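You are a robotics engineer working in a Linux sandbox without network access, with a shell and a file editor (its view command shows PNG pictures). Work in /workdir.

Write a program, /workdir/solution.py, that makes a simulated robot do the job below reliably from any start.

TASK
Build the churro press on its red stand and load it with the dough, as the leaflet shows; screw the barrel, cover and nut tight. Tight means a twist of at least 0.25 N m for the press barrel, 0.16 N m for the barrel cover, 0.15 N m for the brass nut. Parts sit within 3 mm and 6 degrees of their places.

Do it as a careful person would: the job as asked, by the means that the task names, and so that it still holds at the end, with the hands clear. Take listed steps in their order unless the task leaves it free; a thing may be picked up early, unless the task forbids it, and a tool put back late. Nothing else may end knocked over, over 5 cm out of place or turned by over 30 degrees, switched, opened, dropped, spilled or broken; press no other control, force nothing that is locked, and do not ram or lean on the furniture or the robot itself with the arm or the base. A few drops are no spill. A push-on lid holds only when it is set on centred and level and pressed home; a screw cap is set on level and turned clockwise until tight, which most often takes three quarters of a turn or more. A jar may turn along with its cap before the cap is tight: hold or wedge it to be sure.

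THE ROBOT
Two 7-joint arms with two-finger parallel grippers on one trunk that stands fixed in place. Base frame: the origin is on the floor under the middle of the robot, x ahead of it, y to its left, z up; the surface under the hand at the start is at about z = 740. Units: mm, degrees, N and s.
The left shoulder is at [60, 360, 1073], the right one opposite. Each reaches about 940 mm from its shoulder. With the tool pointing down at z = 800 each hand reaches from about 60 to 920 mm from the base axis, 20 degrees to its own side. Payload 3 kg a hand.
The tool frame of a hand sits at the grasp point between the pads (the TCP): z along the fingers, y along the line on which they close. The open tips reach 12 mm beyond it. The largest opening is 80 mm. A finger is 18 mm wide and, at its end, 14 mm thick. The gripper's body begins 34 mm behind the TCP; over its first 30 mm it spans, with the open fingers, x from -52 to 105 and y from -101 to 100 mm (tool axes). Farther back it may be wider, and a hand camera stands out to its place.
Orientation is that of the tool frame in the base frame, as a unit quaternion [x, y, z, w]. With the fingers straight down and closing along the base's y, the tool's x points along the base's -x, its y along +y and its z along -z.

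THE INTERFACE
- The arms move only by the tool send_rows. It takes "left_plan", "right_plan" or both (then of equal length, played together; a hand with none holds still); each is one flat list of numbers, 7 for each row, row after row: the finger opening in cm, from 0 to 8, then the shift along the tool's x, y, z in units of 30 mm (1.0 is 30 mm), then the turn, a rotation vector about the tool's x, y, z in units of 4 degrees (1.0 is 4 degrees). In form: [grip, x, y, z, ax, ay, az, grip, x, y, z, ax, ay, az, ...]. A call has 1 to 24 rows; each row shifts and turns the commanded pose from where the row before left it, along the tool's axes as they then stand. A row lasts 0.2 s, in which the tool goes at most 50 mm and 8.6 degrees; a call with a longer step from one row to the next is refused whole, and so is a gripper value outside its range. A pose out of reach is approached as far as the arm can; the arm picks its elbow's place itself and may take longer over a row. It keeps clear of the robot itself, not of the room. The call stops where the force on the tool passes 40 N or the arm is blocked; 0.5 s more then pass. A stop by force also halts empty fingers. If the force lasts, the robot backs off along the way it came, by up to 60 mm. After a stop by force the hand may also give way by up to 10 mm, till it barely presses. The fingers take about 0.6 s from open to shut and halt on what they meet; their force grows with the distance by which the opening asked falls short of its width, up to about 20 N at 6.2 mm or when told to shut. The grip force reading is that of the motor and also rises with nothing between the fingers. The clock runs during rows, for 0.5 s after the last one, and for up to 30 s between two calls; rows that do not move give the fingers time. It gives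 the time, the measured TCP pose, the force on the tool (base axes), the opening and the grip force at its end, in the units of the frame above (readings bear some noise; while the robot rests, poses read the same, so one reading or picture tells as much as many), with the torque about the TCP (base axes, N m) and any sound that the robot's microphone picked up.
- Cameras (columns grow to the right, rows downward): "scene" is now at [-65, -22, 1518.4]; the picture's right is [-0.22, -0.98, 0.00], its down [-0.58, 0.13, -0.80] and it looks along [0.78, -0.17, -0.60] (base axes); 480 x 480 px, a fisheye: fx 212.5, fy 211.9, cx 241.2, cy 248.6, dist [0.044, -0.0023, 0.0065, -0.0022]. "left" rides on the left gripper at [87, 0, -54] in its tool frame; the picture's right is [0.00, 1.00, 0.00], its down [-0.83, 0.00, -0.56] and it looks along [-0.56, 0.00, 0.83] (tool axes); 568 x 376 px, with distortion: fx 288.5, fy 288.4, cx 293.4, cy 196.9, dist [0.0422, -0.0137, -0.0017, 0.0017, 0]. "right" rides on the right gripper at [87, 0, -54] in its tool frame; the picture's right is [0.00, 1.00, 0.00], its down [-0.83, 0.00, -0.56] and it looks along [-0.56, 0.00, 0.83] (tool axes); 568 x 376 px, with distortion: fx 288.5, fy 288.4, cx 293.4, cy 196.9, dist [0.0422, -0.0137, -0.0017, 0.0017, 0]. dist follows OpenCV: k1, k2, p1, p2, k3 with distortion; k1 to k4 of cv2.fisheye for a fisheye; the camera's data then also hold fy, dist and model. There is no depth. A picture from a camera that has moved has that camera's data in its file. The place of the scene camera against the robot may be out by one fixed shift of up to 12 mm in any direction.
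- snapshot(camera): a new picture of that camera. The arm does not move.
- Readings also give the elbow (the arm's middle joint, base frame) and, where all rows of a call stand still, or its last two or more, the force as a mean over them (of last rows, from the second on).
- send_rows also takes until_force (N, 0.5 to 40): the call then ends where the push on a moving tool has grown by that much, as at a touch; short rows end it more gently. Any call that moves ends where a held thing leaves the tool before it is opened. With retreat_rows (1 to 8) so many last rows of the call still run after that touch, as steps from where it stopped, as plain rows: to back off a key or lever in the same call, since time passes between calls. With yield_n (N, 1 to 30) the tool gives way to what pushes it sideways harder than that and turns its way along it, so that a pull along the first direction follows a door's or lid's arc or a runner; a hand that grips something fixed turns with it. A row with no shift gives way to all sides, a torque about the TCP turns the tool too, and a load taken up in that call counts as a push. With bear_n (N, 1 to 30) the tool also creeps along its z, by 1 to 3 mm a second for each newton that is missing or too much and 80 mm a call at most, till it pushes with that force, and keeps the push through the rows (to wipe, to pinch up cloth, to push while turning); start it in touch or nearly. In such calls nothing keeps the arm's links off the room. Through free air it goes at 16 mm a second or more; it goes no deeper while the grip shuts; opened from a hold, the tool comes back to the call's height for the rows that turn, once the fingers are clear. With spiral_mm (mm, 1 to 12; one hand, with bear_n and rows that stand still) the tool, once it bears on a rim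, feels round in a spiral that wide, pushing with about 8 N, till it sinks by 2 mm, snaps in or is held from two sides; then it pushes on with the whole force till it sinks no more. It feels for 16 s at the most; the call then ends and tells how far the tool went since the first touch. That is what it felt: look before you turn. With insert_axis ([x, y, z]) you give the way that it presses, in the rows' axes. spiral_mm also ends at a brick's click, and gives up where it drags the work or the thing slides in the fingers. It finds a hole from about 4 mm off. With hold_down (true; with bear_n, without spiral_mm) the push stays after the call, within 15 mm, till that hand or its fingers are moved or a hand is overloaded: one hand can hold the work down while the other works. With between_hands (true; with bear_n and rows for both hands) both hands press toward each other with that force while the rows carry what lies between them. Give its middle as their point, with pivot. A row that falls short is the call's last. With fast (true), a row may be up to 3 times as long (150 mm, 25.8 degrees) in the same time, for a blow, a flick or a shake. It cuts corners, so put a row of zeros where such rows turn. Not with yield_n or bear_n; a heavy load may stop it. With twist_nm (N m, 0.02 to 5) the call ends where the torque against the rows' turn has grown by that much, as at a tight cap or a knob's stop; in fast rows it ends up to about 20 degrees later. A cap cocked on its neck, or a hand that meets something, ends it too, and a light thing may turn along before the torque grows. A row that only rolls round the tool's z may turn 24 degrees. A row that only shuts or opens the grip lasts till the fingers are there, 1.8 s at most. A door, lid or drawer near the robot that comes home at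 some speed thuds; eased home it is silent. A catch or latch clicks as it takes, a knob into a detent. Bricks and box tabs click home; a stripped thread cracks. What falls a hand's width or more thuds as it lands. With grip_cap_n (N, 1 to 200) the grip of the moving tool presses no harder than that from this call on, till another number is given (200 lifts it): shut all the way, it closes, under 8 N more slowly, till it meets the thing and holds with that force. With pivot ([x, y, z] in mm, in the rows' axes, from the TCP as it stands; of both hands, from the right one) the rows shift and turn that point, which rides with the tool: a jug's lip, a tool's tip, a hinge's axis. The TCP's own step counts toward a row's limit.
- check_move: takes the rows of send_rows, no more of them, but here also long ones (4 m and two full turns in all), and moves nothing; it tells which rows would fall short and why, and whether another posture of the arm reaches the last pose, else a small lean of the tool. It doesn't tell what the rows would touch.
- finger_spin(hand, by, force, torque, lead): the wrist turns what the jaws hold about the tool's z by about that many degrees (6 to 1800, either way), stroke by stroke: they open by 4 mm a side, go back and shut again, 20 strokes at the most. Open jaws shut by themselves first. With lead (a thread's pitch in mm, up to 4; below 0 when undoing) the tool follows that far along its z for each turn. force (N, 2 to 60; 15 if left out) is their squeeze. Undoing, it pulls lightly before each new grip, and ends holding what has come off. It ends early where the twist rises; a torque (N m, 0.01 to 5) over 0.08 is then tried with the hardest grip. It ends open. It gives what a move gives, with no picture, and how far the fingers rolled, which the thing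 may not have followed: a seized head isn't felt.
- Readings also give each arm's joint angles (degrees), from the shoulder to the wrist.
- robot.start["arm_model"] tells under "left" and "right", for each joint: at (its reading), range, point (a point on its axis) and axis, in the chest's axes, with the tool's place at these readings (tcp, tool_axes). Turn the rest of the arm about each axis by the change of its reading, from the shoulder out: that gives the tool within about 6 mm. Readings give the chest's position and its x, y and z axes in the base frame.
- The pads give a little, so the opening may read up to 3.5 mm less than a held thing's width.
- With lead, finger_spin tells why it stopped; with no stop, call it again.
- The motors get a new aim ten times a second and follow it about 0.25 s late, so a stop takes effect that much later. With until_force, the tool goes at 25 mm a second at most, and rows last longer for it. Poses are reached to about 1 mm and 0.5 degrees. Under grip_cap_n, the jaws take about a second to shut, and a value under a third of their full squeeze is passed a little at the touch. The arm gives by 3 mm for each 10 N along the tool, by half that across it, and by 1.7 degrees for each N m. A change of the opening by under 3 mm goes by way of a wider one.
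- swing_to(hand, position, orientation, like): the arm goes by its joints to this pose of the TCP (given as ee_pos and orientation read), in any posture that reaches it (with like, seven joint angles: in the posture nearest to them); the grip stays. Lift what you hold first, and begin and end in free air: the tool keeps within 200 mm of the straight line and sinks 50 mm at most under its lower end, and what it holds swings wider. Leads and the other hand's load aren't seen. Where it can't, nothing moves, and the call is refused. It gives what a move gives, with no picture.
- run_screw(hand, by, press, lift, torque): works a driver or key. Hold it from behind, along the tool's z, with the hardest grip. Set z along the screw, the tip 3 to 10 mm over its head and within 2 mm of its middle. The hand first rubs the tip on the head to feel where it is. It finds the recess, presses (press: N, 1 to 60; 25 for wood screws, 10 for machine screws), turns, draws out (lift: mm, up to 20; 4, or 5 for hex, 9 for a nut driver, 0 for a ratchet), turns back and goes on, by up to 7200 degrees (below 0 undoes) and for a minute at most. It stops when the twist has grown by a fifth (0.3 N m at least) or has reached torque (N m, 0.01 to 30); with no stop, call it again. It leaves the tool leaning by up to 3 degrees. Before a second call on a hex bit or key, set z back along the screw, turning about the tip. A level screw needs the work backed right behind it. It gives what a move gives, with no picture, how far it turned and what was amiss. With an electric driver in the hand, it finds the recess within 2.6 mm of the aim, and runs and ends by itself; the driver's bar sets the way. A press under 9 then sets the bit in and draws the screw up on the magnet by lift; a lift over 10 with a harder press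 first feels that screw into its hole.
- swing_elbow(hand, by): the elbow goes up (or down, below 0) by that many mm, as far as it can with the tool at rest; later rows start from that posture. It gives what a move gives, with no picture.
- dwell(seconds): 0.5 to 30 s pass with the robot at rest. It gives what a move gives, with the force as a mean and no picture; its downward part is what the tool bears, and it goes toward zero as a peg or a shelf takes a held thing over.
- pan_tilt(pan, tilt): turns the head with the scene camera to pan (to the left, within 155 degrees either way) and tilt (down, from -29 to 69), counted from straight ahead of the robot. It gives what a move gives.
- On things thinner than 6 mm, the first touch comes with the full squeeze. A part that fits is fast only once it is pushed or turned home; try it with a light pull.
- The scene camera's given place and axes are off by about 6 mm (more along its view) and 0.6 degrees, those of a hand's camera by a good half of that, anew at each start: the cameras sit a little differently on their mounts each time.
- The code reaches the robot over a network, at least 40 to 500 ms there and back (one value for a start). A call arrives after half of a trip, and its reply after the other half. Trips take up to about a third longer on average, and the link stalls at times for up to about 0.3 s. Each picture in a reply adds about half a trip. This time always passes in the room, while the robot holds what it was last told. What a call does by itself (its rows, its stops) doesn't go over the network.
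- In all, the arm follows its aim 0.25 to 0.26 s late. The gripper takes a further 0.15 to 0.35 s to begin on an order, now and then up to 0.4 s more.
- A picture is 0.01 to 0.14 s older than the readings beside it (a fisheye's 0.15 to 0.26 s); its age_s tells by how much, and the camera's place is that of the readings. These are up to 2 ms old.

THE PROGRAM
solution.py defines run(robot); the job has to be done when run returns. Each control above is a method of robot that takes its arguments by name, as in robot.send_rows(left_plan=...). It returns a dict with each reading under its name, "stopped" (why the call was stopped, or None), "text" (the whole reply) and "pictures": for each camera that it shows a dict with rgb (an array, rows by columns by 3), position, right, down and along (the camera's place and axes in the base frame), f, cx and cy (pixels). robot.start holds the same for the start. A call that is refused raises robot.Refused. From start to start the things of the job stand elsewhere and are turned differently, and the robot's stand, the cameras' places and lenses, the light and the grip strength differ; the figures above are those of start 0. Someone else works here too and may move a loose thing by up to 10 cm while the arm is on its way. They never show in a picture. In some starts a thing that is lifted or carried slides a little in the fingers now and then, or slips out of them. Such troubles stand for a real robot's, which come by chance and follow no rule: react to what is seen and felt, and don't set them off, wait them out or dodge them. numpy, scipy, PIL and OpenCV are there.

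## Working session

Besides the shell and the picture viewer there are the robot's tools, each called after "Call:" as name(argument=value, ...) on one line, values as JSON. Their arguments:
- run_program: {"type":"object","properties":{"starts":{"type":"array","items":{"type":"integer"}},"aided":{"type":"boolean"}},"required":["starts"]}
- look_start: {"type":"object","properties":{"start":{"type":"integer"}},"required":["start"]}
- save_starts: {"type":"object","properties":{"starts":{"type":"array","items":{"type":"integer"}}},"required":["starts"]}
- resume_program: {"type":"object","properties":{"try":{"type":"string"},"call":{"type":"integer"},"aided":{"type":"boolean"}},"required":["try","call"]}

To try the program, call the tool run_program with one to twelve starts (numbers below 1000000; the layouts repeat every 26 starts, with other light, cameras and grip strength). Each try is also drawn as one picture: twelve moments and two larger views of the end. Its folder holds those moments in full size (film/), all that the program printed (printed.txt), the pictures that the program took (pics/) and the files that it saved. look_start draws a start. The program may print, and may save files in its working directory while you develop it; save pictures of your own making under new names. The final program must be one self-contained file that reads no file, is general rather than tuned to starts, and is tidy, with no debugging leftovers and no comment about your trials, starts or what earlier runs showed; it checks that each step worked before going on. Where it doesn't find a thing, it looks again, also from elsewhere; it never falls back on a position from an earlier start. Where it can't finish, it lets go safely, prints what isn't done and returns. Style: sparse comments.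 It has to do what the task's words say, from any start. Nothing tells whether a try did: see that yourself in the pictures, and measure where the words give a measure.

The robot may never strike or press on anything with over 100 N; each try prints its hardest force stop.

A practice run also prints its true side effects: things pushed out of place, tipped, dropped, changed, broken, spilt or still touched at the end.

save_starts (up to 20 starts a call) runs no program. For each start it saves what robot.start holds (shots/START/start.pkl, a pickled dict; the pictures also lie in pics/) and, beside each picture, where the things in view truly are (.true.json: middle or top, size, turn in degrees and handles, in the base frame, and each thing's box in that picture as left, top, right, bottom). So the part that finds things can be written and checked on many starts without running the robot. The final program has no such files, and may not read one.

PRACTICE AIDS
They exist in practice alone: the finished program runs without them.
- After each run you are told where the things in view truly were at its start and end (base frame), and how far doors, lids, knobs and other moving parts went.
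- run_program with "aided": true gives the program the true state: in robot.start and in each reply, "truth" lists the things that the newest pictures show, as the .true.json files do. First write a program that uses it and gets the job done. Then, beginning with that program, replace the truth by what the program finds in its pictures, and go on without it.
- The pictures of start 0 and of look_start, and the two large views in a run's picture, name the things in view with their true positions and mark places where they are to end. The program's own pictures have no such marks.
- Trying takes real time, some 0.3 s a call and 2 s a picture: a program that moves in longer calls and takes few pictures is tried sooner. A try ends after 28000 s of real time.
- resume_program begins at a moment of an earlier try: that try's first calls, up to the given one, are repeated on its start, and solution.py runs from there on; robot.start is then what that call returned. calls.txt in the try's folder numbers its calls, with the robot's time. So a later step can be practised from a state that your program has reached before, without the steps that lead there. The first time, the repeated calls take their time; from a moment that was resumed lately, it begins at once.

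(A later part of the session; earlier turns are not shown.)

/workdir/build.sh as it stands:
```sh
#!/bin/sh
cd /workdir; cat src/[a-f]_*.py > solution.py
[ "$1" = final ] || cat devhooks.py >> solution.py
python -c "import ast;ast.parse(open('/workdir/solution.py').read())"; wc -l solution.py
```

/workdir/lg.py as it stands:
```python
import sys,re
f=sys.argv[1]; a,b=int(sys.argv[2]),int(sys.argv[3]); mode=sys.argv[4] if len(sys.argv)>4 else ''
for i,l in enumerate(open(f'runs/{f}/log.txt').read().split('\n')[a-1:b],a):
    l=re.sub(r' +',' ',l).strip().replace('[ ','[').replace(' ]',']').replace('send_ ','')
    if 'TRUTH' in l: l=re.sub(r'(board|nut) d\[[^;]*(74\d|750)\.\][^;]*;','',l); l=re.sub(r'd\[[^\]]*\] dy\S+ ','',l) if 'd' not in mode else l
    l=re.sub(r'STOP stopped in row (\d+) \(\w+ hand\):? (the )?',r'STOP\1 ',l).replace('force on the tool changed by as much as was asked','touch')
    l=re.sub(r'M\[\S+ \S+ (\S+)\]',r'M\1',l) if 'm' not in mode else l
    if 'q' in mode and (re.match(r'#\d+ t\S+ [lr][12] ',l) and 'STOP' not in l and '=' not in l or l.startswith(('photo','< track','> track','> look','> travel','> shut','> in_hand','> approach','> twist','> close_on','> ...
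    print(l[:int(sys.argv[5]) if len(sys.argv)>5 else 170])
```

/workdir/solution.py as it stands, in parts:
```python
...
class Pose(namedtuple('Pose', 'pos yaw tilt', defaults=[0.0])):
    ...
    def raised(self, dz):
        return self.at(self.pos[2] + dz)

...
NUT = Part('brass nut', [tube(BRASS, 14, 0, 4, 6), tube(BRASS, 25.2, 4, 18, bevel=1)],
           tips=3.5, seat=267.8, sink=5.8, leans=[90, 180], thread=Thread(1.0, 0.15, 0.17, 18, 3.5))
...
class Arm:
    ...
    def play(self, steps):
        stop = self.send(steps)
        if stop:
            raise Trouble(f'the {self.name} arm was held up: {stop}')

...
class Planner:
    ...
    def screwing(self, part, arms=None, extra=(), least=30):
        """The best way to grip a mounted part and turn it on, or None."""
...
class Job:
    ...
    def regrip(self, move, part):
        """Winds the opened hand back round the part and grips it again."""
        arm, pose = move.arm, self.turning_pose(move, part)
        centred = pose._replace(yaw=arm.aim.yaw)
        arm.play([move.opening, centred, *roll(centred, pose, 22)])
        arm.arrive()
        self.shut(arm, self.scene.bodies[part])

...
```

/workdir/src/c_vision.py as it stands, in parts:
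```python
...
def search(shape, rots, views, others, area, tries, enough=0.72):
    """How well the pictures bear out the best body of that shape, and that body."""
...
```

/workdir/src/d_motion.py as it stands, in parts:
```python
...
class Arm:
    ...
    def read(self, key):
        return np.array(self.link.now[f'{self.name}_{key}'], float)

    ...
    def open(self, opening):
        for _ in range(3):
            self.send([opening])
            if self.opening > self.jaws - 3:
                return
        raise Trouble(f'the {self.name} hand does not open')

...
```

Call:
run_program(starts=[105,109,110,111,112,113,114,115], aided=true)

```text
start 105: the program ran to its end; ended at 1747 s after 852 calls; force stops 0; side effects: none; picture: runs/049_start105/film.png
truly, at the start (base frame, mm): press stand middle [695.0, -27.0, 772.0], turned 174.0 degrees; nozzle collar middle [492.0, 180.0, 753.0], turned -107.0 degrees; star nozzle middle [552.0, 52.0, 747.0], turned -163.0 degrees; sealing ring middle [580.0, 375.0, 743.0], turned 47.0 degrees; dough roll middle [692.0, 319.0, 781.0], turned 40.0 degrees; press plunger middle [730.0, -382.0, 808.0], turned -10.0 degrees; wooden handle middle [721.0, -134.0, 747.0], turned 176.0 degrees; press barrel middle [654.0, 121.0, 797.0], turned -72.0 degrees; barrel cover middle [567.0, -224.0, 752.0], turned 127.0 degrees; dough board middle [709.0, 288.0, 746.0], turned -97.0 degrees
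truly, at the end (base frame, mm): press stand middle [695.0, -27.0, 772.0], turned 174.0 degrees; nozzle collar middle [696.0, -27.0, 799.0], turned -7.0 degrees; sealing ring middle [696.0, -27.0, 801.0], turned 56.0 degrees; press plunger middle [696.0, -27.0, 948.0], turned -5.0 degrees; wooden handle middle [696.0, -28.0, 995.0], turned 174.0 degrees; press barrel middle [696.0, -27.0, 861.0], turned 139.0 degrees; barrel cover middle [696.0, -27.0, 921.0], turned -8.0 degrees; brass nut middle [696.0, -27.0, 1011.0], turned 158.0 degrees
nozzle collar: the nozzle collar has shifted in the fingers
nozzle collar: the nozzle collar has shifted in the fingers
SABOTAGE <star nozzle [463.9  99.4 758. ] y165 l90.0> [([464.0, 100.0, 758.0], 90)]
star nozzle: sabotage
press barrel: tight at 0.49 N m
SABOTAGE <barrel cover [473.6 137.7 770. ] y178 l90.0> [([473.0, 138.0, 770.0], 90)]
barrel cover: sabotage
barrel cover: tight at 0.38 N m
SABOTAGE <brass nut [451.8  21.  749. ] y-180 l180.0> []
brass nut: sabotage
brass nut: tight at 0.19 N m
The press is built, loaded and screwed tight.
t=1747 calls=852 cpu=211

start 109: the program ran to its end; ended at 1789 s after 877 calls; force stops 0; side effects: none; picture: runs/049_start109/film.png
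truly, at the start (base frame, mm): press stand middle [752.0, 11.0, 772.0], turned -114.0 degrees; nozzle collar middle [563.0, 102.0, 753.0], turned -50.0 degrees; star nozzle middle [405.0, 120.0, 747.0], turned 24.0 degrees; sealing ring middle [678.0, 478.0, 743.0], turned 143.0 degrees; dough roll middle [478.0, 444.0, 769.0], turned 53.0 degrees; press plunger middle [771.0, -138.0, 808.0], turned 116.0 degrees; wooden handle middle [714.0, -285.0, 747.0], turned -59.0 degrees; press barrel middle [546.0, 293.0, 797.0], turned 64.0 degrees; barrel cover middle [512.0, -142.0, 752.0], turned 33.0 degrees; brass nut middle [656.0, -380.0, 750.0], turned 11.0 degrees; dough board middle [660.0, 320.0, 746.0], turned -90.0 degrees
truly, at the end (base frame, mm): press stand middle [752.0, 11.0, 772.0], turned -114.0 degrees; nozzle collar middle [752.0, 11.0, 799.0], turned 65.0 degrees; sealing ring middle [751.0, 11.0, 801.0], turned 148.0 degrees; wooden handle middle [751.0, 10.0, 995.0], turned -115.0 degrees; press barrel middle [752.0, 11.0, 861.0], turned -133.0 degrees; barrel cover middle [752.0, 11.0, 921.0], turned 40.0 degrees; brass nut middle [751.0, 10.0, 1011.0], turned -77.0 degrees
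SABOTAGE <star nozzle [552.2 106.8 758. ] y47 l90.0> [([553.0, 106.0, 758.0], 90)]
star nozzle: sabotage
press barrel: tight at 0.40 N m
SABOTAGE <barrel cover [514.8  81.8 770. ] y-144 l90.0> [([515.0, 81.0, 770.0], 90)]
barrel cover: sabotage
barrel cover: tight at 0.42 N m
SABOTAGE <brass nut [533.6  82.7 752.6] y11 l90.0> [([533.0, 83.0, 752.0], 86)]
brass nut: sabotage
brass nut: the brass nut slipped out of the fingers
brass nut: the left hand finds no clear way
brass nut: tight at 0.19 N m
The press is built, loaded and screwed tight.
t=1789 calls=877 cpu=203

start 110: the program ran to its end; ended at 1919 s after 963 calls; force stops 0; side effects: none; picture: runs/049_start110/film.png
truly, at the start (base frame, mm): press stand middle [759.0, 73.0, 772.0], turned 177.0 degrees; nozzle collar middle [476.0, 244.0, 753.0], turned 24.0 degrees; star nozzle middle [481.0, 11.0, 747.0], turned -157.0 degrees; sealing ring middle [472.0, 382.0, 743.0], turned 54.0 degrees; dough roll middle [603.0, 441.0, 769.0], turned 65.0 degrees; press plunger middle [765.0, -62.0, 808.0], turned 69.0 degrees; wooden handle middle [580.0, -239.0, 747.0], turned -166.0 degrees; press barrel middle [825.0, 376.0, 797.0], turned 169.0 degrees; barrel cover middle [564.0, 0.0, 752.0], turned -114.0 degrees; brass nut middle [711.0, -289.0, 750.0], turned 42.0 degrees; dough board middle [710.0, 320.0, 746.0], turned -90.0 degrees
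truly, at the end (base frame, mm): press stand middle [759.0, 73.0, 772.0], turned 177.0 degrees; nozzle collar middle [758.0, 73.0, 799.0], turned -4.0 degrees; sealing ring middle [758.0, 73.0, 801.0], turned 19.0 degrees; wooden handle middle [757.0, 73.0, 995.0], turned -4.0 degrees; press barrel middle [758.0, 73.0, 861.0], turned 6.0 degrees; barrel cover middle [758.0, 73.0, 921.0], turned -70.0 degrees; brass nut middle [758.0, 73.0, 1011.0], turned 49.0 degrees
SABOTAGE <star nozzle [520.4 136.4 758. ] y-163 l90.0> [([520.0, 135.0, 758.0], 90)]
star nozzle: sabotage
star nozzle: the star nozzle slipped out of the fingers
press barrel: the press barrel has shifted in the fingers
press barrel: tight at 0.49 N m
SABOTAGE <barrel cover [508.8 117.1 770. ] y29 l90.0> [([508.0, 116.0, 770.0], 90)]
barrel cover: sabotage
barrel cover: the barrel cover slipped out of the fingers
barrel cover: tight at 0.42 N m
brass nut: the brass nut slipped out of the fingers
brass nut: the brass nut slipped out of the fingers
brass nut: tight at 0.18 N m
The press is built, loaded and screwed tight.
t=1919 calls=963 cpu=266

start 111: the program ran to its end; ended at 1448 s after 714 calls; force stops 0; side effects: none; picture: runs/049_start111/film.png
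truly, at the start (base frame, mm): press stand middle [588.0, 21.0, 772.0], turned 53.0 degrees; nozzle collar middle [768.0, 2.0, 753.0], turned -112.0 degrees; star nozzle middle [756.0, 320.0, 747.0], turned 170.0 degrees; sealing ring middle [437.0, 198.0, 743.0], turned -9.0 degrees; dough roll middle [513.0, 276.0, 769.0], turned -71.0 degrees; press plunger middle [768.0, -203.0, 808.0], turned 179.0 degrees; wooden handle middle [474.0, -384.0, 747.0], turned 126.0 degrees; press barrel middle [537.0, 369.0, 797.0], turned -77.0 degrees; barrel cover middle [596.0, -309.0, 752.0], turned -109.0 degrees; brass nut middle [563.0, -192.0, 750.0], turned 41.0 degrees; dough board middle [710.0, 220.0, 746.0], turned -90.0 degrees
truly, at the end (base frame, mm): press stand middle [589.0, 21.0, 772.0], turned 53.0 degrees; nozzle collar middle [588.0, 21.0, 799.0], turned -128.0 degrees; sealing ring middle [589.0, 22.0, 801.0], turned 10.0 degrees; wooden handle middle [588.0, 22.0, 995.0], turned -127.0 degrees; press barrel middle [588.0, 21.0, 861.0], turned -28.0 degrees; barrel cover middle [588.0, 21.0, 921.0], turned 36.0 degrees; brass nut middle [588.0, 22.0, 1011.0], turned -163.0 degrees
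SABOTAGE <star nozzle [ 455.8 -179.5  758. ] y-149 l90.0> [([455.0, -179.0, 758.0], 90)]
star nozzle: sabotage
press barrel: tight at 0.54 N m
barrel cover: the barrel cover slipped out of the fingers
barrel cover: tight at 0.51 N m
SABOTAGE <brass nut [ 469.1 -180.   749. ] y180 l180.0> []
brass nut: sabotage
brass nut: tight at 0.18 N m
The press is built, loaded and screwed tight.
t=1448 calls=714 cpu=163

start 112: the program ran to its end; ended at 1888 s after 935 calls; force stops 0; side effects: none; picture: runs/049_start112/film.png
truly, at the start (base frame, mm): press stand middle [722.0, 1.0, 772.0], turned 55.0 degrees; nozzle collar middle [580.0, 239.0, 753.0], turned -88.0 degrees; star nozzle middle [670.0, 161.0, 747.0], turned 86.0 degrees; sealing ring middle [483.0, 427.0, 743.0], turned 26.0 degrees; dough roll middle [601.0, 361.0, 769.0], turned -107.0 degrees; press plunger middle [869.0, -191.0, 808.0], turned 12.0 degrees; wooden handle middle [574.0, -286.0, 747.0], turned -87.0 degrees; press barrel middle [499.0, -6.0, 797.0], turned -118.0 degrees; barrel cover middle [481.0, 133.0, 752.0], turned 42.0 degrees; brass nut middle [694.0, -185.0, 750.0], turned 83.0 degrees; dough board middle [710.0, 320.0, 746.0], turned -90.0 degrees
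truly, at the end (base frame, mm): press stand middle [722.0, 1.0, 772.0], turned 55.0 degrees; nozzle collar middle [721.0, 1.0, 799.0], turned -125.0 degrees; sealing ring middle [722.0, 2.0, 801.0], turned -9.0 degrees; press plunger middle [722.0, 1.0, 948.0], turned -124.0 degrees; wooden handle middle [722.0, 2.0, 995.0], turned -125.0 degrees; press barrel middle [721.0, 1.0, 861.0], turned 91.0 degrees; barrel cover middle [721.0, 1.0, 921.0], turned 160.0 degrees; brass nut middle [722.0, 1.0, 1011.0], turned -157.0 degrees
SABOTAGE <star nozzle [ 475.4 -180.4  758. ] y173 l90.0> [([475.0, -180.0, 758.0], 90)]
star nozzle: sabotage
press barrel: tight at 0.61 N m
SABOTAGE <barrel cover [469.7  40.1 772. ] y7 l104.4> [([470.0, 40.0, 806.0], 76)]
barrel cover: sabotage
barrel cover: tight at 0.49 N m
SABOTAGE <brass nut [470.8 -20.1 749. ] y180 l180.0> [([470.0, -20.0, 750.0], 180)]
brass nut: sabotage
brass nut: tight at 0.18 N m
The press is built, loaded and screwed tight.
t=1888 calls=935 cpu=222

start 113: the program ran to its end; ended at 1608 s after 734 calls; force stops 0; side effects: none; picture: runs/049_start113/film.png
truly, at the start (base frame, mm): press stand middle [526.0, -89.0, 772.0], turned -135.0 degrees; nozzle collar middle [558.0, 194.0, 753.0], turned 80.0 degrees; star nozzle middle [792.0, 70.0, 747.0], turned 40.0 degrees; sealing ring middle [633.0, 412.0, 743.0], turned 2.0 degrees; dough roll middle [554.0, 367.0, 769.0], turned 153.0 degrees; press plunger middle [713.0, 5.0, 808.0], turned 149.0 degrees; wooden handle middle [709.0, -322.0, 747.0], turned -84.0 degrees; press barrel middle [697.0, 176.0, 797.0], turned 146.0 degrees; barrel cover middle [546.0, 69.0, 752.0], turned -161.0 degrees; brass nut middle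 [764.0, -279.0, 750.0], turned -35.0 degrees; dough board middle [760.0, 320.0, 746.0], turned -90.0 degrees
truly, at the end (base frame, mm): press stand middle [526.0, -89.0, 772.0], turned -135.0 degrees; nozzle collar middle [526.0, -89.0, 799.0], turned 45.0 degrees; sealing ring middle [526.0, -88.0, 801.0], turned 17.0 degrees; press plunger middle [526.0, -88.0, 948.0], turned -132.0 degrees; wooden handle middle [526.0, -88.0, 995.0], turned 45.0 degrees; press barrel middle [526.0, -89.0, 861.0], turned -174.0 degrees; barrel cover middle [526.0, -89.0, 921.0], turned 176.0 degrees; brass nut middle [526.0, -88.0, 1011.0], turned -175.0 degrees
SABOTAGE <star nozzle [435.6 125.8 758. ] y133 l90.0> [([436.0, 125.0, 758.0], 90)]
star nozzle: sabotage
star nozzle: the star nozzle slipped out of the fingers
press barrel: tight at 0.60 N m
SABOTAGE <barrel cover [471.9 168.6 770. ] y1 l90.0> [([473.0, 168.0, 770.0], 90)]
barrel cover: sabotage
barrel cover: tight at 0.43 N m
SABOTAGE <brass nut [485.6 164.3 752.6] y61 l90.0> [([486.0, 163.0, 752.0], 86)]
brass nut: sabotage
brass nut: tight at 0.20 N m
The press is built, loaded and screwed tight.
t=1608 calls=734 cpu=161

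start 114: the program ran to its end; ended at 2204 s after 944 calls; force stops 0; side effects: none; picture: runs/049_start114/film.png
truly, at the start (base frame, mm): press stand middle [746.0, -28.0, 772.0], turned 38.0 degrees; nozzle collar middle [555.0, 168.0, 753.0], turned -90.0 degrees; star nozzle middle [478.0, 80.0, 747.0], turned 52.0 degrees; sealing ring middle [664.0, 389.0, 743.0], turned 3.0 degrees; dough roll middle [473.0, 253.0, 769.0], turned -94.0 degrees; press plunger middle [489.0, -76.0, 808.0], turned 69.0 degrees; wooden handle middle [611.0, -342.0, 747.0], turned -77.0 degrees; press barrel middle [646.0, 130.0, 797.0], turned 100.0 degrees; barrel cover middle [598.0, 44.0, 752.0], turned 92.0 degrees; brass nut middle [704.0, -171.0, 750.0], turned 102.0 degrees; dough board middle [660.0, 270.0, 746.0], turned -90.0 degrees
truly, at the end (base frame, mm): press stand middle [746.0, -28.0, 772.0], turned 38.0 degrees; nozzle collar middle [747.0, -27.0, 799.0], turned 37.0 degrees; sealing ring middle [747.0, -27.0, 801.0], turned -14.0 degrees; wooden handle middle [747.0, -27.0, 995.0], turned 37.0 degrees; press barrel middle [747.0, -27.0, 861.0], turned -60.0 degrees; barrel cover middle [747.0, -27.0, 921.0], turned 123.0 degrees; brass nut middle [747.0, -27.0, 1011.0], turned -34.0 degrees
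star nozzle: the star nozzle slipped out of the fingers
press barrel: tight at 0.47 N m
SABOTAGE <barrel cover [465.6 -18.  752. ] y180 l180.0> [([466.0, -18.0, 752.0], 180)]
barrel cover: sabotage
barrel cover: the barrel cover slipped out of the fingers
barrel cover: tight at 0.50 N m
SABOTAGE <brass nut [ 532.4 -120.1  749. ] y180 l180.0> [([533.0, -120.0, 750.0], 180)]
brass nut: sabotage
brass nut: the brass nut slipped out of the fingers
brass nut: the brass nut slipped out of the fingers
brass nut: tight at 0.18 N m
The press is built, loaded and screwed tight.
t=2204 calls=944 cpu=216

start 115: the program ran to its end; ended at 1845 s after 923 calls; force stops 0; side effects: none; picture: runs/049_start115/film.png
truly, at the start (base frame, mm): press stand middle [764.0, -207.0, 772.0], turned 146.0 degrees; nozzle collar middle [559.0, 376.0, 753.0], turned -159.0 degrees; star nozzle middle [724.0, -5.0, 747.0], turned -120.0 degrees; sealing ring middle [393.0, 156.0, 743.0], turned 112.0 degrees; dough roll middle [819.0, 372.0, 761.0], turned 0.0 degrees; press plunger middle [609.0, -208.0, 808.0], turned -13.0 degrees; wooden handle middle [476.0, -364.0, 747.0], turned -173.0 degrees; press barrel middle [521.0, 103.0, 797.0], turned -100.0 degrees; barrel cover middle [627.0, -34.0, 752.0], turned 48.0 degrees; brass nut middle [580.0, -501.0, 750.0], turned -4.0 degrees; dough board middle [796.0, 240.0, 746.0], turned -66.0 degrees
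truly, at the end (base frame, mm): press stand middle [764.0, -207.0, 772.0], turned 146.0 degrees; nozzle collar middle [763.0, -207.0, 799.0], turned 145.0 degrees; sealing ring middle [763.0, -206.0, 801.0], turned 97.0 degrees; press plunger middle [763.0, -206.0, 948.0], turned 146.0 degrees; wooden handle middle [763.0, -206.0, 995.0], turned 145.0 degrees; press barrel middle [763.0, -207.0, 861.0], turned 89.0 degrees; barrel cover middle [763.0, -207.0, 921.0], turned -92.0 degrees; brass nut middle [763.0, -206.0, 1011.0], turned 45.0 degrees
SABOTAGE <star nozzle [434.9 -80.3 758. ] y124 l90.0> [([435.0, -80.0, 758.0], 90)]
star nozzle: sabotage
press barrel: tight at 0.48 N m
SABOTAGE <barrel cover [549.5 -80.3 771.2] y132 l96.9> [([550.0, -80.0, 807.0], 83)]
barrel cover: sabotage
barrel cover: tight at 0.47 N m
SABOTAGE <brass nut [ 511.8 -138.6  749. ] y180 l180.0> []
brass nut: sabotage
brass nut: tight at 0.18 N m
The press is built, loaded and screwed tight.
t=1845 calls=923 cpu=206
```

```bash
cd /workdir; n=$(grep -n "! step the left hand finds no clear" runs/049_start109/log.txt | head -1 | cut -d: -f1); python lg.py 049_start109 $((n-42)) $((n+23)) x 200 | grep -v "^TRUTH\|track\|^> look"; grep -c "no clear way" runs/04[5689]*/log.txt | grep -v ":0"
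```

```text
#741 t1500.9 swing l ([751.8 10.5 1019.2] y60.1 t0.1) F[0. -0.4 0.1] M-0.02 w38.7 j [25. 50. 3. 51. -2. 80. 88.]
> shut left <brass nut [752.3 10.2 1011.5] y66 l0.0>
#742 t1502.5 l1 ([751.8 10.5 1019.3] y60.1 t0.1) F[1.2 -0.1 -0.2] M-0.01 w24.7
> stroke left brass nut -210
#743 t1506.8 l18 ([752.8 10.2 1018.3] y-209.9 t0.0) F[0.3 -0.2 1.] M0.00 w24.5 twist_nm=0.17
< stroke False
< screw [left False]
> turn_handle -114 6
> grip_to_turn brass nut
> regrip Move(0.8 left ([752.3 10.2 1017.5] y60.0 t-0.0) o38 -210) brass nut
#744 t1520.6 l17 ([751.9 9.8 1019.5] y59.9 t-0.1) F[0. 0. 0.] M-0.01 w38.6
> shut left <brass nut [752.3 10.2 1011.] y66 l0.0>
#745 t1521.6 l1 ([751.9 9.8 1019.3] y59.8 t-0.1) F[-0.6 0. 0.] M-0.03 w24.9
< grip_to_turn Move(0.8 left ([752.3 10.2 1017.5] y60.0 t-0.0) o38 -210)
photo #746 left j [26. 50. 2. 51. -1. 79. 87.]
> handle_on_press []
< handle_on_press <handle [751.6 11.1 995.1] y90 l0.0>
#747 t1524.1 l6 ([752.3 9.5 1019.6] y35.7 t-0.2) F[0.4 -0.1 -0.9] M-0.01 w24.9
photo #748 left j [23. 50. 8. 50. -7. 80. 65.]
> handle_on_press []
< handle_on_press <handle [752.3 10.7 995.1] y66 l0.0>
> clear_press
> let_go left 37.9 1.06e+03
#749 t1525.9 l1 ([752.4 9.5 1019.9] y35.7 t-0.2) F[0.9 0.7 0.6] M0.02 w37.6
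#750 t1527.5 l5 ([752.4 10.5 1061.1] y35.7 t-0.2) F[0.1 0. 0.7] M0.01 w37.6
> travel right ([732.2 -35.6 1045.] y-113.7 t90.0)
#751 t1535.3 l16 ([449.6 520.8 1100.3] y-0.1 t0.2) F[-0.1 0.8 0.4] M-0.02 w37.6
#752 t1540.3 r22 ([731.5 -36.9 1044.] y-113.6 t90.1) F[-0.9 0. 0.] M-0.02 w48.1
#753 t1541.3 swing r ([732.3 -36.2 1045.1] y-113.5 t90.1) F[-1.5 0.4 -0.1] M0.01 w48.1 j [1. 30. 18. 104. 115. 56. 37.]
> close_on Move(1.5 right ([732.2 -35.6 995.] y-113.7 t90.0) o48 None) <handle [752.3 10.7 995.1] y66 l0.0>
#754 t1542.1 r1 ([732.1 -35.9 1045.] y-113.6 t90.0) F[-0.2 0.3 0.6] M-0.01 w48.1
#755 t1545.3 r12 ([732. -35.9 995.2] y-113.6 t90.1) F[0.5 -0.2 -0.5] M0.00 w48.1 until_force=7
> shut right <handle [752.3 10.7 995.1] y66 l0.0>
#756 t1547.0 r1 ([731.9 -35.9 995.3] y-113.6 t90.0) F[0.2 -0.1 0.5] M0.03 w23.6
> screw brass nut 2.49e+03 least=20
> grip_to_turn brass nut 20
> clear_press
> travel left ([752.3 10.2 1047.] y-60.0 t-0.0)
! travel the left hand finds no clear way
! grip_to_turn the left hand finds no clear way
! screw the left hand finds no clear way
! tighten_nut the left hand finds no clear way
! step the left hand finds no clear way
> recover brass nut 3
> free_hands
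> let_go right 36.6 1.06e+03
#757 t1549.8 r1 ([731.9 -35.9 995.3] y-113.6 t90.0) F[-0.3 0. 0.6] M-0.01 w36.5
#758 t1551.6 r6 ([731.7 -35.9 1060.7] y-113.6 t90.0) F[-0.4 -0.5 -0.3] M-0.02 w36.5
> inspect brass nut
> photographs right [([752.3 10.2 1090.8] y128.1 t0.0) ([752.3 10.2 1090.8] y28.1 t0.0) ([752.3 10.2 1090.8] y-71.9 t0.0)]
> travel right ([752.3 10.2 1090.8] y128.1 t0.0)
! travel the right hand finds no clear way
> travel right ([752.3 10.2 1090.8] y28.1 t0.0)
! travel the right hand finds no clear way
> travel right ([752.3 10.2 1090.8] y-71.9 t0.0)
! travel the right hand finds no clear way
> photographs left [([752.3 10.2 1090.8] y73.2 t0.0) ([752.3 10.2 1090.8] y-26.8 t0.0) ([752.3 10.2 1090.8] y-126.8 t0.0)]
> travel left ([752.3 10.2 1090.8] y73.2 t0.0)
#759 t1556.7 r22 ([450.5 -519.5 1099.3] y0.1 t-0.1) F[-0.8 -0.1 0.4] M0.04 w79.7
! travel the left hand finds no clear way
> travel left ([752.3 10.2 1090.8] y-26.8 t0.0)
! travel the left hand finds no clear way
> travel left ([752.3 10.2 1090.8] y-126.8 t0.0)
! travel the left hand finds no clear way
> photographs right [([712.6 -11.1 1090.8] y113.1 t0.0) ([712.6 -11.1 1090.8] y28.1 t0.0) ([712.6 -11.1 1090.8] y-56.9 t0.0)]
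runs/046_start78/log.txt:3
runs/046_start84/log.txt:6
runs/046_start89/log.txt:3
runs/046_start95/log.txt:3
runs/048_start100/log.txt:3
runs/048_start101/log.txt:3
runs/048_start102/log.txt:14
runs/048_start104/log.txt:3
runs/048_start89/log.txt:3
runs/049_start109/log.txt:11
runs/049_start110/log.txt:6
runs/049_start111/log.txt:3
runs/049_start115/log.txt:3
```

```bash
cd /workdir && python - <<'E'
import glob,re,numpy as np
for f in sorted(glob.glob('runs/04[5689]*/log.txt')):
    L=open(f).read().split('\n'); out=[]
    for i,l in enumerate(L):
        if '> wind_up' in l and 'nut' in l:
            m=[]
            for k in L[i+1:]:
                x=re.search(r'M\[\S+ \S+ (\S+)\]',k)
                if not x: break
                m.append(float(x[1]))
            out.append(m)
    long=[m for m in out if len(m)>5]
    print(f[5:-8],len(out),[(len(m),round(np.mean(m[2:]),3)) for m in long],[m for m in out if len(m)<=5][-1:] if not long else '')
E
```

```text
045_start14 0 [] []
045_start25 0 [] []
045_start5 0 [] []
045_start54 0 [] []
045_start56 0 [] []
045_start60 0 [] []
045_start62 0 [] []
045_start64 0 [] []
045_start66 0 [] []
045_start68 0 [] []
045_start70 0 [] []
045_start8 0 [] []
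046_start78 2 [(13, np.float64(0.129)), (17, np.float64(0.167))] 
046_start79 0 [] []
046_start81 2 [(20, np.float64(0.145)), (14, np.float64(0.193))] 
046_start84 2 [(18, np.float64(0.147)), (15, np.float64(0.179))] 
046_start85 2 [(16, np.float64(0.142)), (16, np.float64(0.17))] 
046_start87 2 [(12, np.float64(0.139)), (18, np.float64(0.175))] 
046_start89 2 [(15, np.float64(0.158)), (14, np.float64(0.177))] 
046_start91 2 [(21, np.float64(0.143)), (14, np.float64(0.182))] 
046_start93 2 [(20, np.float64(0.132)), (20, np.float64(0.181))] 
046_start95 2 [(14, np.float64(0.142)), (17, np.float64(0.173))] 
046_start97 0 [] []
046_start98 1 [(29, np.float64(0.154))] 
048_start100 2 [(19, np.float64(0.169)), (14, np.float64(0.19))] 
048_start101 2 [(22, np.float64(0.148)), (14, np.float64(0.196))] 
048_start102 2 [(22, np.float64(0.158)), (14, np.float64(0.192))] 
048_start103 2 [(14, np.float64(0.144)), (14, np.float64(0.188))] 
048_start104 2 [(13, np.float64(0.135)), (27, np.float64(0.173))] 
048_start105 2 [(10, np.float64(0.141)), (23, np.float64(0.168))] 
048_start106 1 [(34, np.float64(0.163))] 
048_start107 2 [(18, np.float64(0.149)), (16, np.float64(0.16))] 
048_start108 2 [(12, np.float64(0.14)), (14, np.float64(0.182))] 
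048_start79 2 [(16, np.float64(0.129)), (18, np.float64(0.18))] 
048_start89 2 [(14, np.float64(0.139)), (15, np.float64(0.174))] 
048_start97 2 [(6, np.float64(0.138)), (28, np.float64(0.169))] 
049_start105 2 [(7, np.float64(0.114)), (42, np.float64(0.149))] 
049_start109 2 [(13, np.float64(0.147)), (14, np.float64(0.185))] 
049_start110 1 [(29, np.float64(0.152))] 
049_start111 2 [(13, np.float64(0.114)), (14, np.float64(0.179))] 
049_start112 1 [(41, np.float64(0.159))] 
049_start113 2 [(13, np.float64(0.128)), (14, np.float64(0.19))] 
049_start114 2 [(13, np.float64(0.115)), (24, np.float64(0.17))] 
049_start115 2 [(19, np.float64(0.176))] 
```

```bash
cd /workdir && python - <<'E'
import glob,re,numpy as np
for f in ['049_start105','049_start112','048_start106','048_start97','048_start107','048_start101','046_start93','048_start104']:
    L=open(f'runs/{f}/log.txt').read().split('\n'); out=[]
    for i,l in enumerate(L):
        if '> wind_up' in l and 'nut' in l:
            m=[]
            for k in L[i+1:]:
                x=re.search(r'M\[\S+ \S+ (\S+)\]',k)
                if not x: break
                m.append(int(round(100*float(x[1]))))
            out.append(m)
    print(f,*[' '.join(map(str,m))+' |' for m in out])
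E
python lg.py 049_start105 1 100000 x 150 | grep -n "wind_up left brass\|wind_up right brass" | head -1; n=$(grep -n "> wind_up.*nut" runs/049_start105/log.txt | head -1 | cut -d: -f1); python lg.py 049_start105 $((n-8)) $((n+28)) x 150
```

```text
049_start105 14 11 13 9 11 12 12 | 14 11 13 11 14 15 8 6 9 11 12 12 15 14 9 16 10 19 16 13 20 12 15 16 10 14 20 16 17 15 17 14 17 14 18 15 21 16 18 23 22 24 |
049_start112 6 9 9 10 12 13 16 10 18 11 13 14 11 12 19 16 21 20 18 17 16 7 18 9 14 18 21 20 21 19 15 14 19 12 17 19 22 21 19 21 19 |
048_start106 19 9 17 14 15 19 12 18 11 17 13 12 16 15 16 15 17 18 20 11 17 16 13 17 14 15 17 19 20 22 18 17 21 19 |
048_start97 14 11 10 11 19 15 | 16 13 21 16 9 7 17 14 14 20 18 14 17 18 21 17 20 12 17 14 12 14 21 16 24 21 21 24 |
048_start107 11 11 16 12 11 15 15 17 12 15 16 13 14 16 19 20 13 14 | 9 10 5 10 16 12 16 16 16 21 12 18 18 20 20 24 |
048_start101 14 13 10 12 13 14 11 14 14 14 11 16 17 16 13 15 20 14 14 15 19 23 | 17 19 14 16 25 17 22 15 18 21 24 26 18 19 |
046_start93 15 9 7 13 11 8 13 11 17 18 10 16 11 10 16 17 14 15 13 17 | 19 14 20 19 17 15 16 17 18 19 22 16 16 17 15 17 18 18 22 23 |
048_start104 8 10 12 14 10 19 11 11 10 14 15 17 16 | 12 19 15 14 13 19 19 14 16 16 12 20 18 20 16 17 15 14 15 16 18 16 20 23 18 23 26 |
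1663:> wind_up left brass nut -130
#771 t1646.5 l1 ([696.4 -26.9 1047.] y-20.1 t0.0) F[0. 0.1 -1.4] M0.04 w37.9
#772 t1648.5 l7 ([695.8 -26.9 1019.3] y-20.1 t0.0) F[-1.2 0. -0.5] M0.01 w37.9 until_force=7
> shut left <brass nut [696. -26.8 1011.] y-6 l0.0>
#773 t1649.8 l1 ([695.8 -26.9 1019.5] y-20.1 t0.0) F[-0.6 -0.1 0.9] M0.02 w24.5
< grip_to_turn Move(0.8 left ([695.8 -26.9 1017.5] y-20.0 t-0.0) o38 -130)
> stroke left brass nut -130
#774 t1653.0 l10 ([695. -27.6 1019.] y-120.8 t-0.1) F[-0.7 -0.4 -0.2] M-0.03 w24.5 twist_nm=0.17 STOP9 torque grew by the amount asked; the commanded 
#775 t1653.8 l1 ([695.1 -27.5 1019.] y-120.7 t-0.1) F[0. -0.5 1.1] M-0.02 w24.5
> wind_up left brass nut -130
#776 t1654.6 l1 ([696.2 -27.5 1019.3] y-122.8 t-0.2) F[-1.3 -0.4 0.2] M0.14 w24.5
#777 t1655.5 l1 ([696.1 -27.4 1019.3] y-125.3 t-0.1) F[-1. 0. -0.3] M0.11 w24.5
#778 t1656.3 l1 ([695.8 -27.3 1019.3] y-127.9 t-0.1) F[-0.5 0.1 2.7] M0.13 w24.5
#779 t1657.1 l1 ([695.7 -27.4 1019.3] y-130.4 t0.1) F[-0.8 1. 2.9] M0.09 w24.5
#780 t1658.0 l1 ([695.8 -27.3 1019.1] y-132.8 t0.1) F[-0.1 0. 0.6] M0.11 w24.5
#781 t1658.8 l1 ([695.9 -27.2 1019.1] y-135.5 t0.0) F[0.3 -0.7 0.7] M0.12 w24.5
#782 t1659.7 l1 ([695.9 -27.1 1019.1] y-137.9 t0.0) F[-0.9 -0.3 -0.6] M0.12 w24.5
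< wind_up False
< stroke False
> regrip Move(0.8 left ([695.8 -26.9 1017.5] y-20.0 t-0.0) o38 -130) brass nut
#783 t1662.8 l10 ([696.2 -26.8 1019.3] y-19.9 t0.0) F[0.3 -0.3 1.2] M0.00 w38.5
> shut left <brass nut [696. -26.8 1011.] y-6 l0.0>
#784 t1664.1 l1 ([696.2 -26.8 1019.2] y-19.9 t0.0) F[-0.6 -0.8 1.1] M0.00 w25.2
> stroke left brass nut -130
#785 t1665.2 l10 ([696.5 -26.4 1019.2] y-23.0 t-0.1) F[-0.4 -0.6 0.5] M0.00 w25.2 twist_nm=0.17 STOP3 torque grew by the amount asked; the commanded p
#786 t1666.1 l1 ([696.3 -26.5 1019.2] y-23.0 t-0.1) F[-0.1 -0.4 0.] M0.01 w25.2
> wind_up left brass nut -130
#787 t1667.0 l1 ([696.5 -26.5 1019.2] y-25.1 t-0.1) F[0.5 -0.5 0.6] M0.14 w25.2
#788 t1667.8 l1 ([696.5 -26.6 1019.2] y-27.7 t-0.1) F[1.4 -0.6 0.6] M0.11 w25.2
#789 t1668.6 l1 ([696.5 -26.7 1019.1] y-30.4 t-0.2) F[-0.4 -0.2 2.5] M0.13 w25.2
#790 t1669.5 l1 ([696.5 -26.6 1019.2] y-32.6 t-0.3) F[0. -0.6 -0.9] M0.11 w25.2
#791 t1670.3 l1 ([696. -26.3 1019.2] y-35.0 t-0.4) F[0. -0.1 0.4] M0.14 w25.2
#792 t1671.2 l1 ([696. -26.3 1019.2] y-37.8 t-0.3) F[-0.1 0.1 0.3] M0.15 w25.2
#793 t1672.1 l1 ([696. -26.4 1019.2] y-40.2 t-0.3) F[0. 0.5 0.7] M0.08 w25.2
#794 t1672.9 l1 ([696. -26.4 1019.2] y-42.7 t-0.3) F[-0.3 -1. 0.9] M0.06 w25.1
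#795 t1673.8 l1 ([696. -26.3 1019.2] y-45.3 t-0.3) F[-0.4 -0.2 0.1] M0.09 w24.9
#796 t1674.6 l1 ([696. -26.1 1019.] y-47.8 t0.0) F[0. 0.4 -0.7] M0.11 w24.8
#797 t1675.4 l1 ([696. -26. 1019.] y-50.3 t0.0) F[-0.1 0.1 -0.5] M0.12 w24.7
```

```bash
cd /workdir && cat > exp_tw.py <<'E'


_screw = Job.screw


def _more_screw(self, part, most, least=30):
    arm, tight = _screw(self, part, most, least)
    if tight and part is NUT and least == 20:
        move = self.plan.screwing(part, least=least)
        for k in range(22):
            if arm.aim.yaw < move.end_yaw + 12:
                self.regrip(move, part)
                arm.move(arm.aim.raised(-2))
            m = []
            for _ in range(6):
                arm.play([arm.aim._replace(yaw=arm.aim.yaw - 2.5)])
                m.append(arm.read('wrist_torque')[2])
            r = self.link('snapshot', camera=arm.name)
            t = {t['name'].split()[-1]: t['yaw'] for t in r.get('truth') or []}
            print('%.0f:%.2f/%s' % (arm.aim.yaw, np.mean(m), t.get('nut')), end=' ')
        print()
    return arm, tight


Job.screw = _more_screw
E
./build.sh; cat exp_tw.py >> solution.py
```

```text
2147 solution.py
```

Call:
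run_program(starts=[116,117,118,119], aided=true)

```text
start 116: the program ran to its end; ended at 1103 s after 641 calls; force stops 0; side effects: none; picture: runs/050_start116/film.png
truly, at the start (base frame, mm): press stand middle [610.0, 23.0, 772.0], turned -92.0 degrees; nozzle collar middle [711.0, 193.0, 753.0], turned -6.0 degrees; star nozzle middle [478.0, 116.0, 747.0], turned -120.0 degrees; sealing ring middle [496.0, 358.0, 743.0], turned 83.0 degrees; dough roll middle [886.0, 346.0, 761.0], turned -68.0 degrees; press plunger middle [604.0, -129.0, 808.0], turned -56.0 degrees; wooden handle middle [809.0, -174.0, 747.0], turned -59.0 degrees; press barrel middle [617.0, 319.0, 797.0], turned -161.0 degrees; barrel cover middle [783.0, 98.0, 752.0], turned -152.0 degrees; brass nut middle [793.0, -49.0, 750.0], turned -176.0 degrees; dough board middle [777.0, 349.0, 746.0], turned -68.0 degrees
truly, at the end (base frame, mm): press stand middle [610.0, 23.0, 772.0], turned -92.0 degrees; nozzle collar middle [610.0, 24.0, 799.0], turned -92.0 degrees; sealing ring middle [610.0, 24.0, 801.0], turned 123.0 degrees; press plunger middle [609.0, 24.0, 948.0], turned 169.0 degrees; wooden handle middle [609.0, 24.0, 995.0], turned 87.0 degrees; press barrel middle [610.0, 24.0, 861.0], turned -156.0 degrees; barrel cover middle [610.0, 24.0, 921.0], turned 39.0 degrees; brass nut middle [609.0, 24.0, 1011.0], turned -39.0 degrees
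press barrel: tight at 0.53 N m
dough: the dough is not where it was
barrel cover: tight at 0.43 N m
brass nut: tight at 0.18 N m
70:0.21/15.0 55:0.17/12.0 40:0.11/11.0 25:0.18/7.0 135:0.14/5.0 120:0.14/3.0 105:0.17/-1.0 90:0.19/-6.0 75:0.15/-8.0 60:0.13/-9.0 45:0.19/-14.0 30:0.18/-18.0 135:0.15/-22.0 120:0.19/-25.0 105:0.17/-28.0 90:0.12/-30.0 75:0.19/-33.0 60:0.21/-37.0 45:0.14/-38.0 30:0.12/-39.0 135:0.17/-39.0 120:0.12/-39.0 
The press is built, loaded and screwed tight.
t=1103 calls=641 cpu=127

start 117: the program ran to its end; ended at 1160 s after 673 calls; force stops 0; side effects: none; picture: runs/050_start117/film.png
truly, at the start (base frame, mm): press stand middle [697.0, 44.0, 772.0], turned 0.0 degrees; nozzle collar middle [550.0, -152.0, 753.0], turned 158.0 degrees; star nozzle middle [719.0, 328.0, 747.0], turned -108.0 degrees; sealing ring middle [524.0, 326.0, 743.0], turned 100.0 degrees; dough roll middle [566.0, 249.0, 769.0], turned -164.0 degrees; press plunger middle [702.0, -455.0, 808.0], turned -45.0 degrees; wooden handle middle [602.0, -318.0, 747.0], turned -162.0 degrees; press barrel middle [483.0, 128.0, 797.0], turned -126.0 degrees; barrel cover middle [423.0, -237.0, 752.0], turned -12.0 degrees; dough board middle [660.0, 220.0, 746.0], turned -90.0 degrees; churro press leaflet middle [910.0, -58.0, 873.0], turned -92.0 degrees
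truly, at the end (base frame, mm): press stand middle [697.0, 44.0, 772.0], turned 0.0 degrees; nozzle collar middle [696.0, 44.0, 799.0], turned 180.0 degrees; sealing ring middle [695.0, 44.0, 801.0], turned 110.0 degrees; wooden handle middle [696.0, 45.0, 995.0], turned -180.0 degrees; press barrel middle [696.0, 44.0, 861.0], turned 84.0 degrees; barrel cover middle [696.0, 44.0, 921.0], turned -159.0 degrees; brass nut middle [696.0, 45.0, 1011.0], turned 130.0 degrees
press barrel: tight at 0.60 N m
barrel cover: tight at 0.44 N m
brass nut: tight at 0.19 N m
144:0.12/-118.0 129:0.13/-120.0 114:0.16/-124.0 99:0.18/-128.0 84:0.10/-129.0 69:0.15/-132.0 54:0.18/-137.0 39:0.19/-140.0 24:0.10/-141.0 9:0.15/-144.0 -6:0.19/-150.0 -21:0.18/-152.0 -36:0.10/-153.0 -51:0.21/-154.0 205:0.18/-153.0 190:0.12/-153.0 175:0.19/-154.0 160:0.23/-155.0 145:0.10/-155.0 130:0.20/-155.0 115:0.25/-155.0 100:0.11/-156.0 
The press is built, loaded and screwed tight.
t=1160 calls=673 cpu=105

start 118: the program ran to its end; ended at 1093 s after 584 calls; force stops 0; side effects: none; picture: runs/050_start118/film.png
truly, at the start (base frame, mm): press stand middle [620.0, 20.0, 772.0], turned -90.0 degrees; nozzle collar middle [544.0, 230.0, 753.0], turned -93.0 degrees; star nozzle middle [764.0, 372.0, 747.0], turned 91.0 degrees; sealing ring middle [363.0, 115.0, 743.0], turned -48.0 degrees; dough roll middle [497.0, 46.0, 769.0], turned 77.0 degrees; press plunger middle [671.0, -127.0, 808.0], turned 138.0 degrees; wooden handle middle [449.0, -142.0, 747.0], turned 137.0 degrees; press barrel middle [746.0, -7.0, 797.0], turned -96.0 degrees; barrel cover middle [625.0, -353.0, 752.0], turned 61.0 degrees; brass nut middle [643.0, -202.0, 750.0], turned -23.0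 degrees; dough board middle [660.0, 320.0, 746.0], turned -90.0 degrees; churro press leaflet middle [930.0, -55.0, 873.0], turned -96.0 degrees
truly, at the end (base frame, mm): press stand middle [620.0, 20.0, 772.0], turned -90.0 degrees; nozzle collar middle [620.0, 21.0, 799.0], turned -91.0 degrees; sealing ring middle [620.0, 21.0, 801.0], turned -12.0 degrees; press plunger middle [619.0, 22.0, 948.0], turned -8.0 degrees; wooden handle middle [619.0, 22.0, 995.0], turned -90.0 degrees; press barrel middle [620.0, 21.0, 861.0], turned 69.0 degrees; barrel cover middle [620.0, 21.0, 921.0], turned -130.0 degrees; brass nut middle [619.0, 22.0, 1011.0], turned 17.0 degrees
star nozzle: no hand can get there
press barrel: tight at 0.45 N m
barrel cover: tight at 0.35 N m
brass nut: tight at 0.19 N m
109:0.22/84.0 94:0.21/75.0 79:0.22/66.0 64:0.26/53.0 49:0.25/44.0 34:0.17/41.0 19:0.15/38.0 4:0.23/32.0 -11:0.23/24.0 -26:0.26/24.0 -41:0.17/23.0 205:0.32/22.0 190:0.17/22.0 175:0.24/21.0 160:0.37/20.0 145:0.20/20.0 130:0.23/19.0 115:0.38/18.0 100:0.24/18.0 85:0.20/17.0 70:0.32/17.0 55:0.26/16.0 
The press is built, loaded and screwed tight.
t=1093 calls=584 cpu=112

start 119: the program ran to its end; ended at 1881 s after 1014 calls; force stops 0; side effects: none; picture: runs/050_start119/film.png
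truly, at the start (base frame, mm): press stand middle [586.0, -35.0, 772.0], turned -148.0 degrees; nozzle collar middle [481.0, 145.0, 753.0], turned 6.0 degrees; star nozzle middle [506.0, 404.0, 747.0], turned 64.0 degrees; sealing ring middle [666.0, 477.0, 743.0], turned -83.0 degrees; dough roll middle [707.0, 484.0, 773.0], turned -168.0 degrees; press plunger middle [767.0, -94.0, 808.0], turned 175.0 degrees; wooden handle middle [601.0, -253.0, 747.0], turned -72.0 degrees; press barrel middle [738.0, 242.0, 797.0], turned 168.0 degrees; barrel cover middle [662.0, 110.0, 752.0], turned 82.0 degrees; brass nut middle [701.0, -255.0, 750.0], turned 37.0 degrees; dough board middle [710.0, 370.0, 746.0], turned -90.0 degrees
truly, at the end (base frame, mm): press stand middle [586.0, -35.0, 772.0], turned -148.0 degrees; nozzle collar middle [586.0, -35.0, 799.0], turned 31.0 degrees; press plunger middle [587.0, -35.0, 948.0], turned 24.0 degrees; wooden handle middle [587.0, -34.0, 995.0], turned -148.0 degrees; press barrel middle [586.0, -35.0, 861.0], turned 30.0 degrees; barrel cover middle [586.0, -35.0, 921.0], turned -27.0 degrees
star nozzle: the star nozzle slipped out of the fingers
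press barrel: the press barrel has shifted in the fingers
press barrel: tight at 0.48 N m
plunger: the plunger slipped out of the fingers
plunger: the plunger is not where it was
plunger: the plunger slipped out of the fingers
plunger: the plunger slipped out of the fingers
barrel cover: the barrel cover slipped out of the fingers
barrel cover: the barrel cover slipped out of the fingers
barrel cover: the barrel cover has shifted in the fingers
barrel cover: the barrel cover slipped out of the fingers
barrel cover: tight at 0.74 N m
brass nut: tight at 0.19 N m
59:0.19/178.0 44:0.21/167.0 29:0.22/153.0 14:0.21/147.0 -1:0.14/145.0 -16:0.18/141.0 95:0.24/134.0 80:0.19/130.0 65:0.15/128.0 50:0.20/123.0 35:0.28/116.0 20:0.22/116.0 5:0.19/115.0 -10:0.29/114.0 95:0.17/114.0 80:0.28/113.0 65:0.27/113.0 50:0.15/112.0 35:0.28/112.0 20:0.27/111.0 5:0.12/111.0 -10:0.26/110.0 
The press is built, loaded and screwed tight.
t=1881 calls=1014 cpu=203
```

```bash
cd /workdir; n=$(grep -n "! step no hand can get there" runs/050_start118/log.txt | head -1 | cut -d: -f1); python lg.py 050_start118 $((n-36)) $((n+3)) d 200 | grep -v "track\|^> look\|swing"; echo; grep -n "< approach\|! step\|left the tool\|> examine\|> mount\|> set_aside" runs/050_start119/log.txt | sed 's/  */ /g' | awk '/mount plunger/{f=1} f' | cut -c1-150 | head -64
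```

```text
< lower True
> let_go left 60.5 862
#65 t141.2 l1 ([619.1 20.1 811.8] y44.4 t0.0) F[-0.1 -0.1 0.8] M-0.01 w60.3
#66 t143.0 l5 ([618.5 21.6 861.3] y44.4 t0.0) F[-0.3 0.3 0.] M-0.03 w60.3
> check left nozzle collar
photo #67 left j [26. 33. 5. 104. -4. 43. 78.]
> confirm nozzle collar []
< confirm True
TRUTH collar d[-0.5 0.1 -0.] dy0 T[620. 21. 799.] y-90 t0;
> step star nozzle
> mount star nozzle
> examine star nozzle
> take star nozzle
> approach star nozzle
> travel left ([764. 373. 792.5] y45.0 t0.0)
#68 t147.0 l11 ([764.3 372.4 792.6] y44.7 t0.1) F[0. -0.4 -0.4] M0.00 w60.3
photo #69 left j [-1. 49. 0. 88. 0. 44. 44.]
TRUTH collar d[-0.5 0.1 -0.] dy0 T[620. 21. 799.] y-90 t0;
< approach Move(0.3 left ([763.6 372.9 757.5] y45.0 t0.0) o60 None)
> close_on Move(0.3 left ([763.6 372.9 757.5] y45.0 t0.0) o60 None) <star nozzle [763.6 372.9 747.] y0 l0.0>
#70 t148.7 l1 ([764.1 373.2 791.5] y44.7 t0.1) F[1.2 -0.5 -0.4] M0.00 w60.3
#71 t151.0 l8 ([764. 372.1 756.4] y44.7 t0.1) F[0.7 -0.3 0.4] M-0.01 w60.3 until_force=7
> shut left <star nozzle [763.6 372.9 747.] y0 l0.0>
#72 t152.8 l1 ([763.6 372.2 756.] y44.7 t0.1) F[-0.4 0.5 -0.9] M-0.03 w35.5
#73 t154.6 l5 ([764.9 372.5 791.3] y44.7 t0.1) F[0. 0.5 -0.7] M0.01 w35.5
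< take left
> insert left
> approach stand
! approach no hand can get there
! insert no hand can get there
! mount no hand can get there
! step no hand can get there
> recover star nozzle 1
> free_hands
> put_down left

602: > mount plunger
603: > examine plunger
616: < approach Move(-0.1 right ([768.3 -93.6 856. ] y0.0 t0.0) o34 None)
625:! step the plunger slipped out of the fingers
671: > mount plunger
672: > examine plunger
696: > examine plunger [ ]
698: > set_aside plunger
708: < approach Move(5.9 left ([787.1 58.9 755.2] y-100.6 t-12.0) o34 None)
725: < approach Move(4.9 left ([470. 199.2 771. ] y-90.0 t-3.2) o32 None)
731: > examine plunger
747: > examine plunger [ ]
749: > set_aside plunger
768:! step the plunger is not where it was
813: > mount plunger
814: > examine plunger
831: > examine plunger [ ]
833: > set_aside plunger
845: < approach Move(1.3 left ([467.9 203.5 756.5] y90.0 t50.0) o34 None)
857: #373 t746.1 send_ l22 ([476. 162.5 877.1] y-164.3 t-33.8) F[1.2 0.1 1.1] M[0.03 0.01 0.00] w0.0 STOP stopped in row 16 (left hand): the held thin
863:! step the plunger slipped out of the fingers
910: > mount plunger
911: > examine plunger
936: > examine plunger [ ]
946: < approach Move(0.1 left ([478.4 171.2 856. ] y-90.0 t0.0) o34 None)
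955:! step the plunger slipped out of the fingers
999: > mount plunger
1000: > examine plunger
1025: > examine plunger [ ]
1035: < approach Move(0.3 left ([477.6 170.4 856. ] y-75.0 t0.0) o34 None)
1054: < approach Move(-0.1 left ([585.5 -34.8 995.9] y-200.0 t0.2) o23 None)
1071: > mount barrel cover
1072: > examine barrel cover
1088: < approach Move(2.9 right ([661.8 110.3 765. ] y150.0 t50.0) o80 None)
1094: #501 t973.1 send_ r5 ([662.4 111.3 800.8] y150.2 t49.9) F[-0.7 0.5 0.8] M[-0.01 -0.02 0.01] w0.2 STOP stopped in row 5 (right hand): the held th
1097:! step the barrel cover slipped out of the fingers
1144: > mount barrel cover
1145: > examine barrel cover
1161: > examine barrel cover [ ]
1173: < approach Move(3.0 left ([665.3 118. 765. ] y60.0 t50.0) o80 None)
1184: #549 t1071.9 send_ l24 ([620.8 89.7 954.9] y20.0 t23.5) F[-1.1 0.5 1.3] M[-0.01 -0.11 0.02] w0.0 STOP stopped in row 9 (left hand): the held thi
1189:! step the barrel cover slipped out of the fingers
1231: > mount barrel cover
1232: > examine barrel cover
1249: > examine barrel cover [ ]
1262: < approach Move(3.2 left ([725.6 96.4 765. ] y90.0 t50.0) o80 None)
1286:! step the barrel cover has shifted in the fingers
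1292: #599 t1175.5 send_ l24 ([470.6 159.4 959.1] y-0.2 t41.0) F[ 0. 0.7 -0.2] M[0.02 0.05 -0.04] w1.8 heard: thud STOP stopped in row 19 (left hand):
1341: > mount barrel cover
1342: > examine barrel cover
1359: > examine barrel cover [ ]
1370: < approach Move(3.0 left ([476.6 171.7 765. ] y-105.0 t50.0) o80 None)
1389: < approach Move(1.0 left ([585.8 -35. 940.2] y-90.0 t50.1) o73 -180)
1514: > mount handle
1515: > examine handle
1526: < approach Move(0.1 right ([ 601.6 -253. 754. ] y107.6 t0.0) o48 None)
1546: < approach Move(0.3 right ([ 586.2 -35.6 1002.1] y220.0 t0.2) o37 -60)
1567: > mount brass nut
1568: > examine brass nut
1579: < approach Move(0.1 right ([ 701.1 -254.3 755.5] y165.0 t0.0) o49 None)
1597: < approach Move(0.3 right ([ 587.2 -35.3 1023.6] y220.0 t0.0) o38 -60)
```

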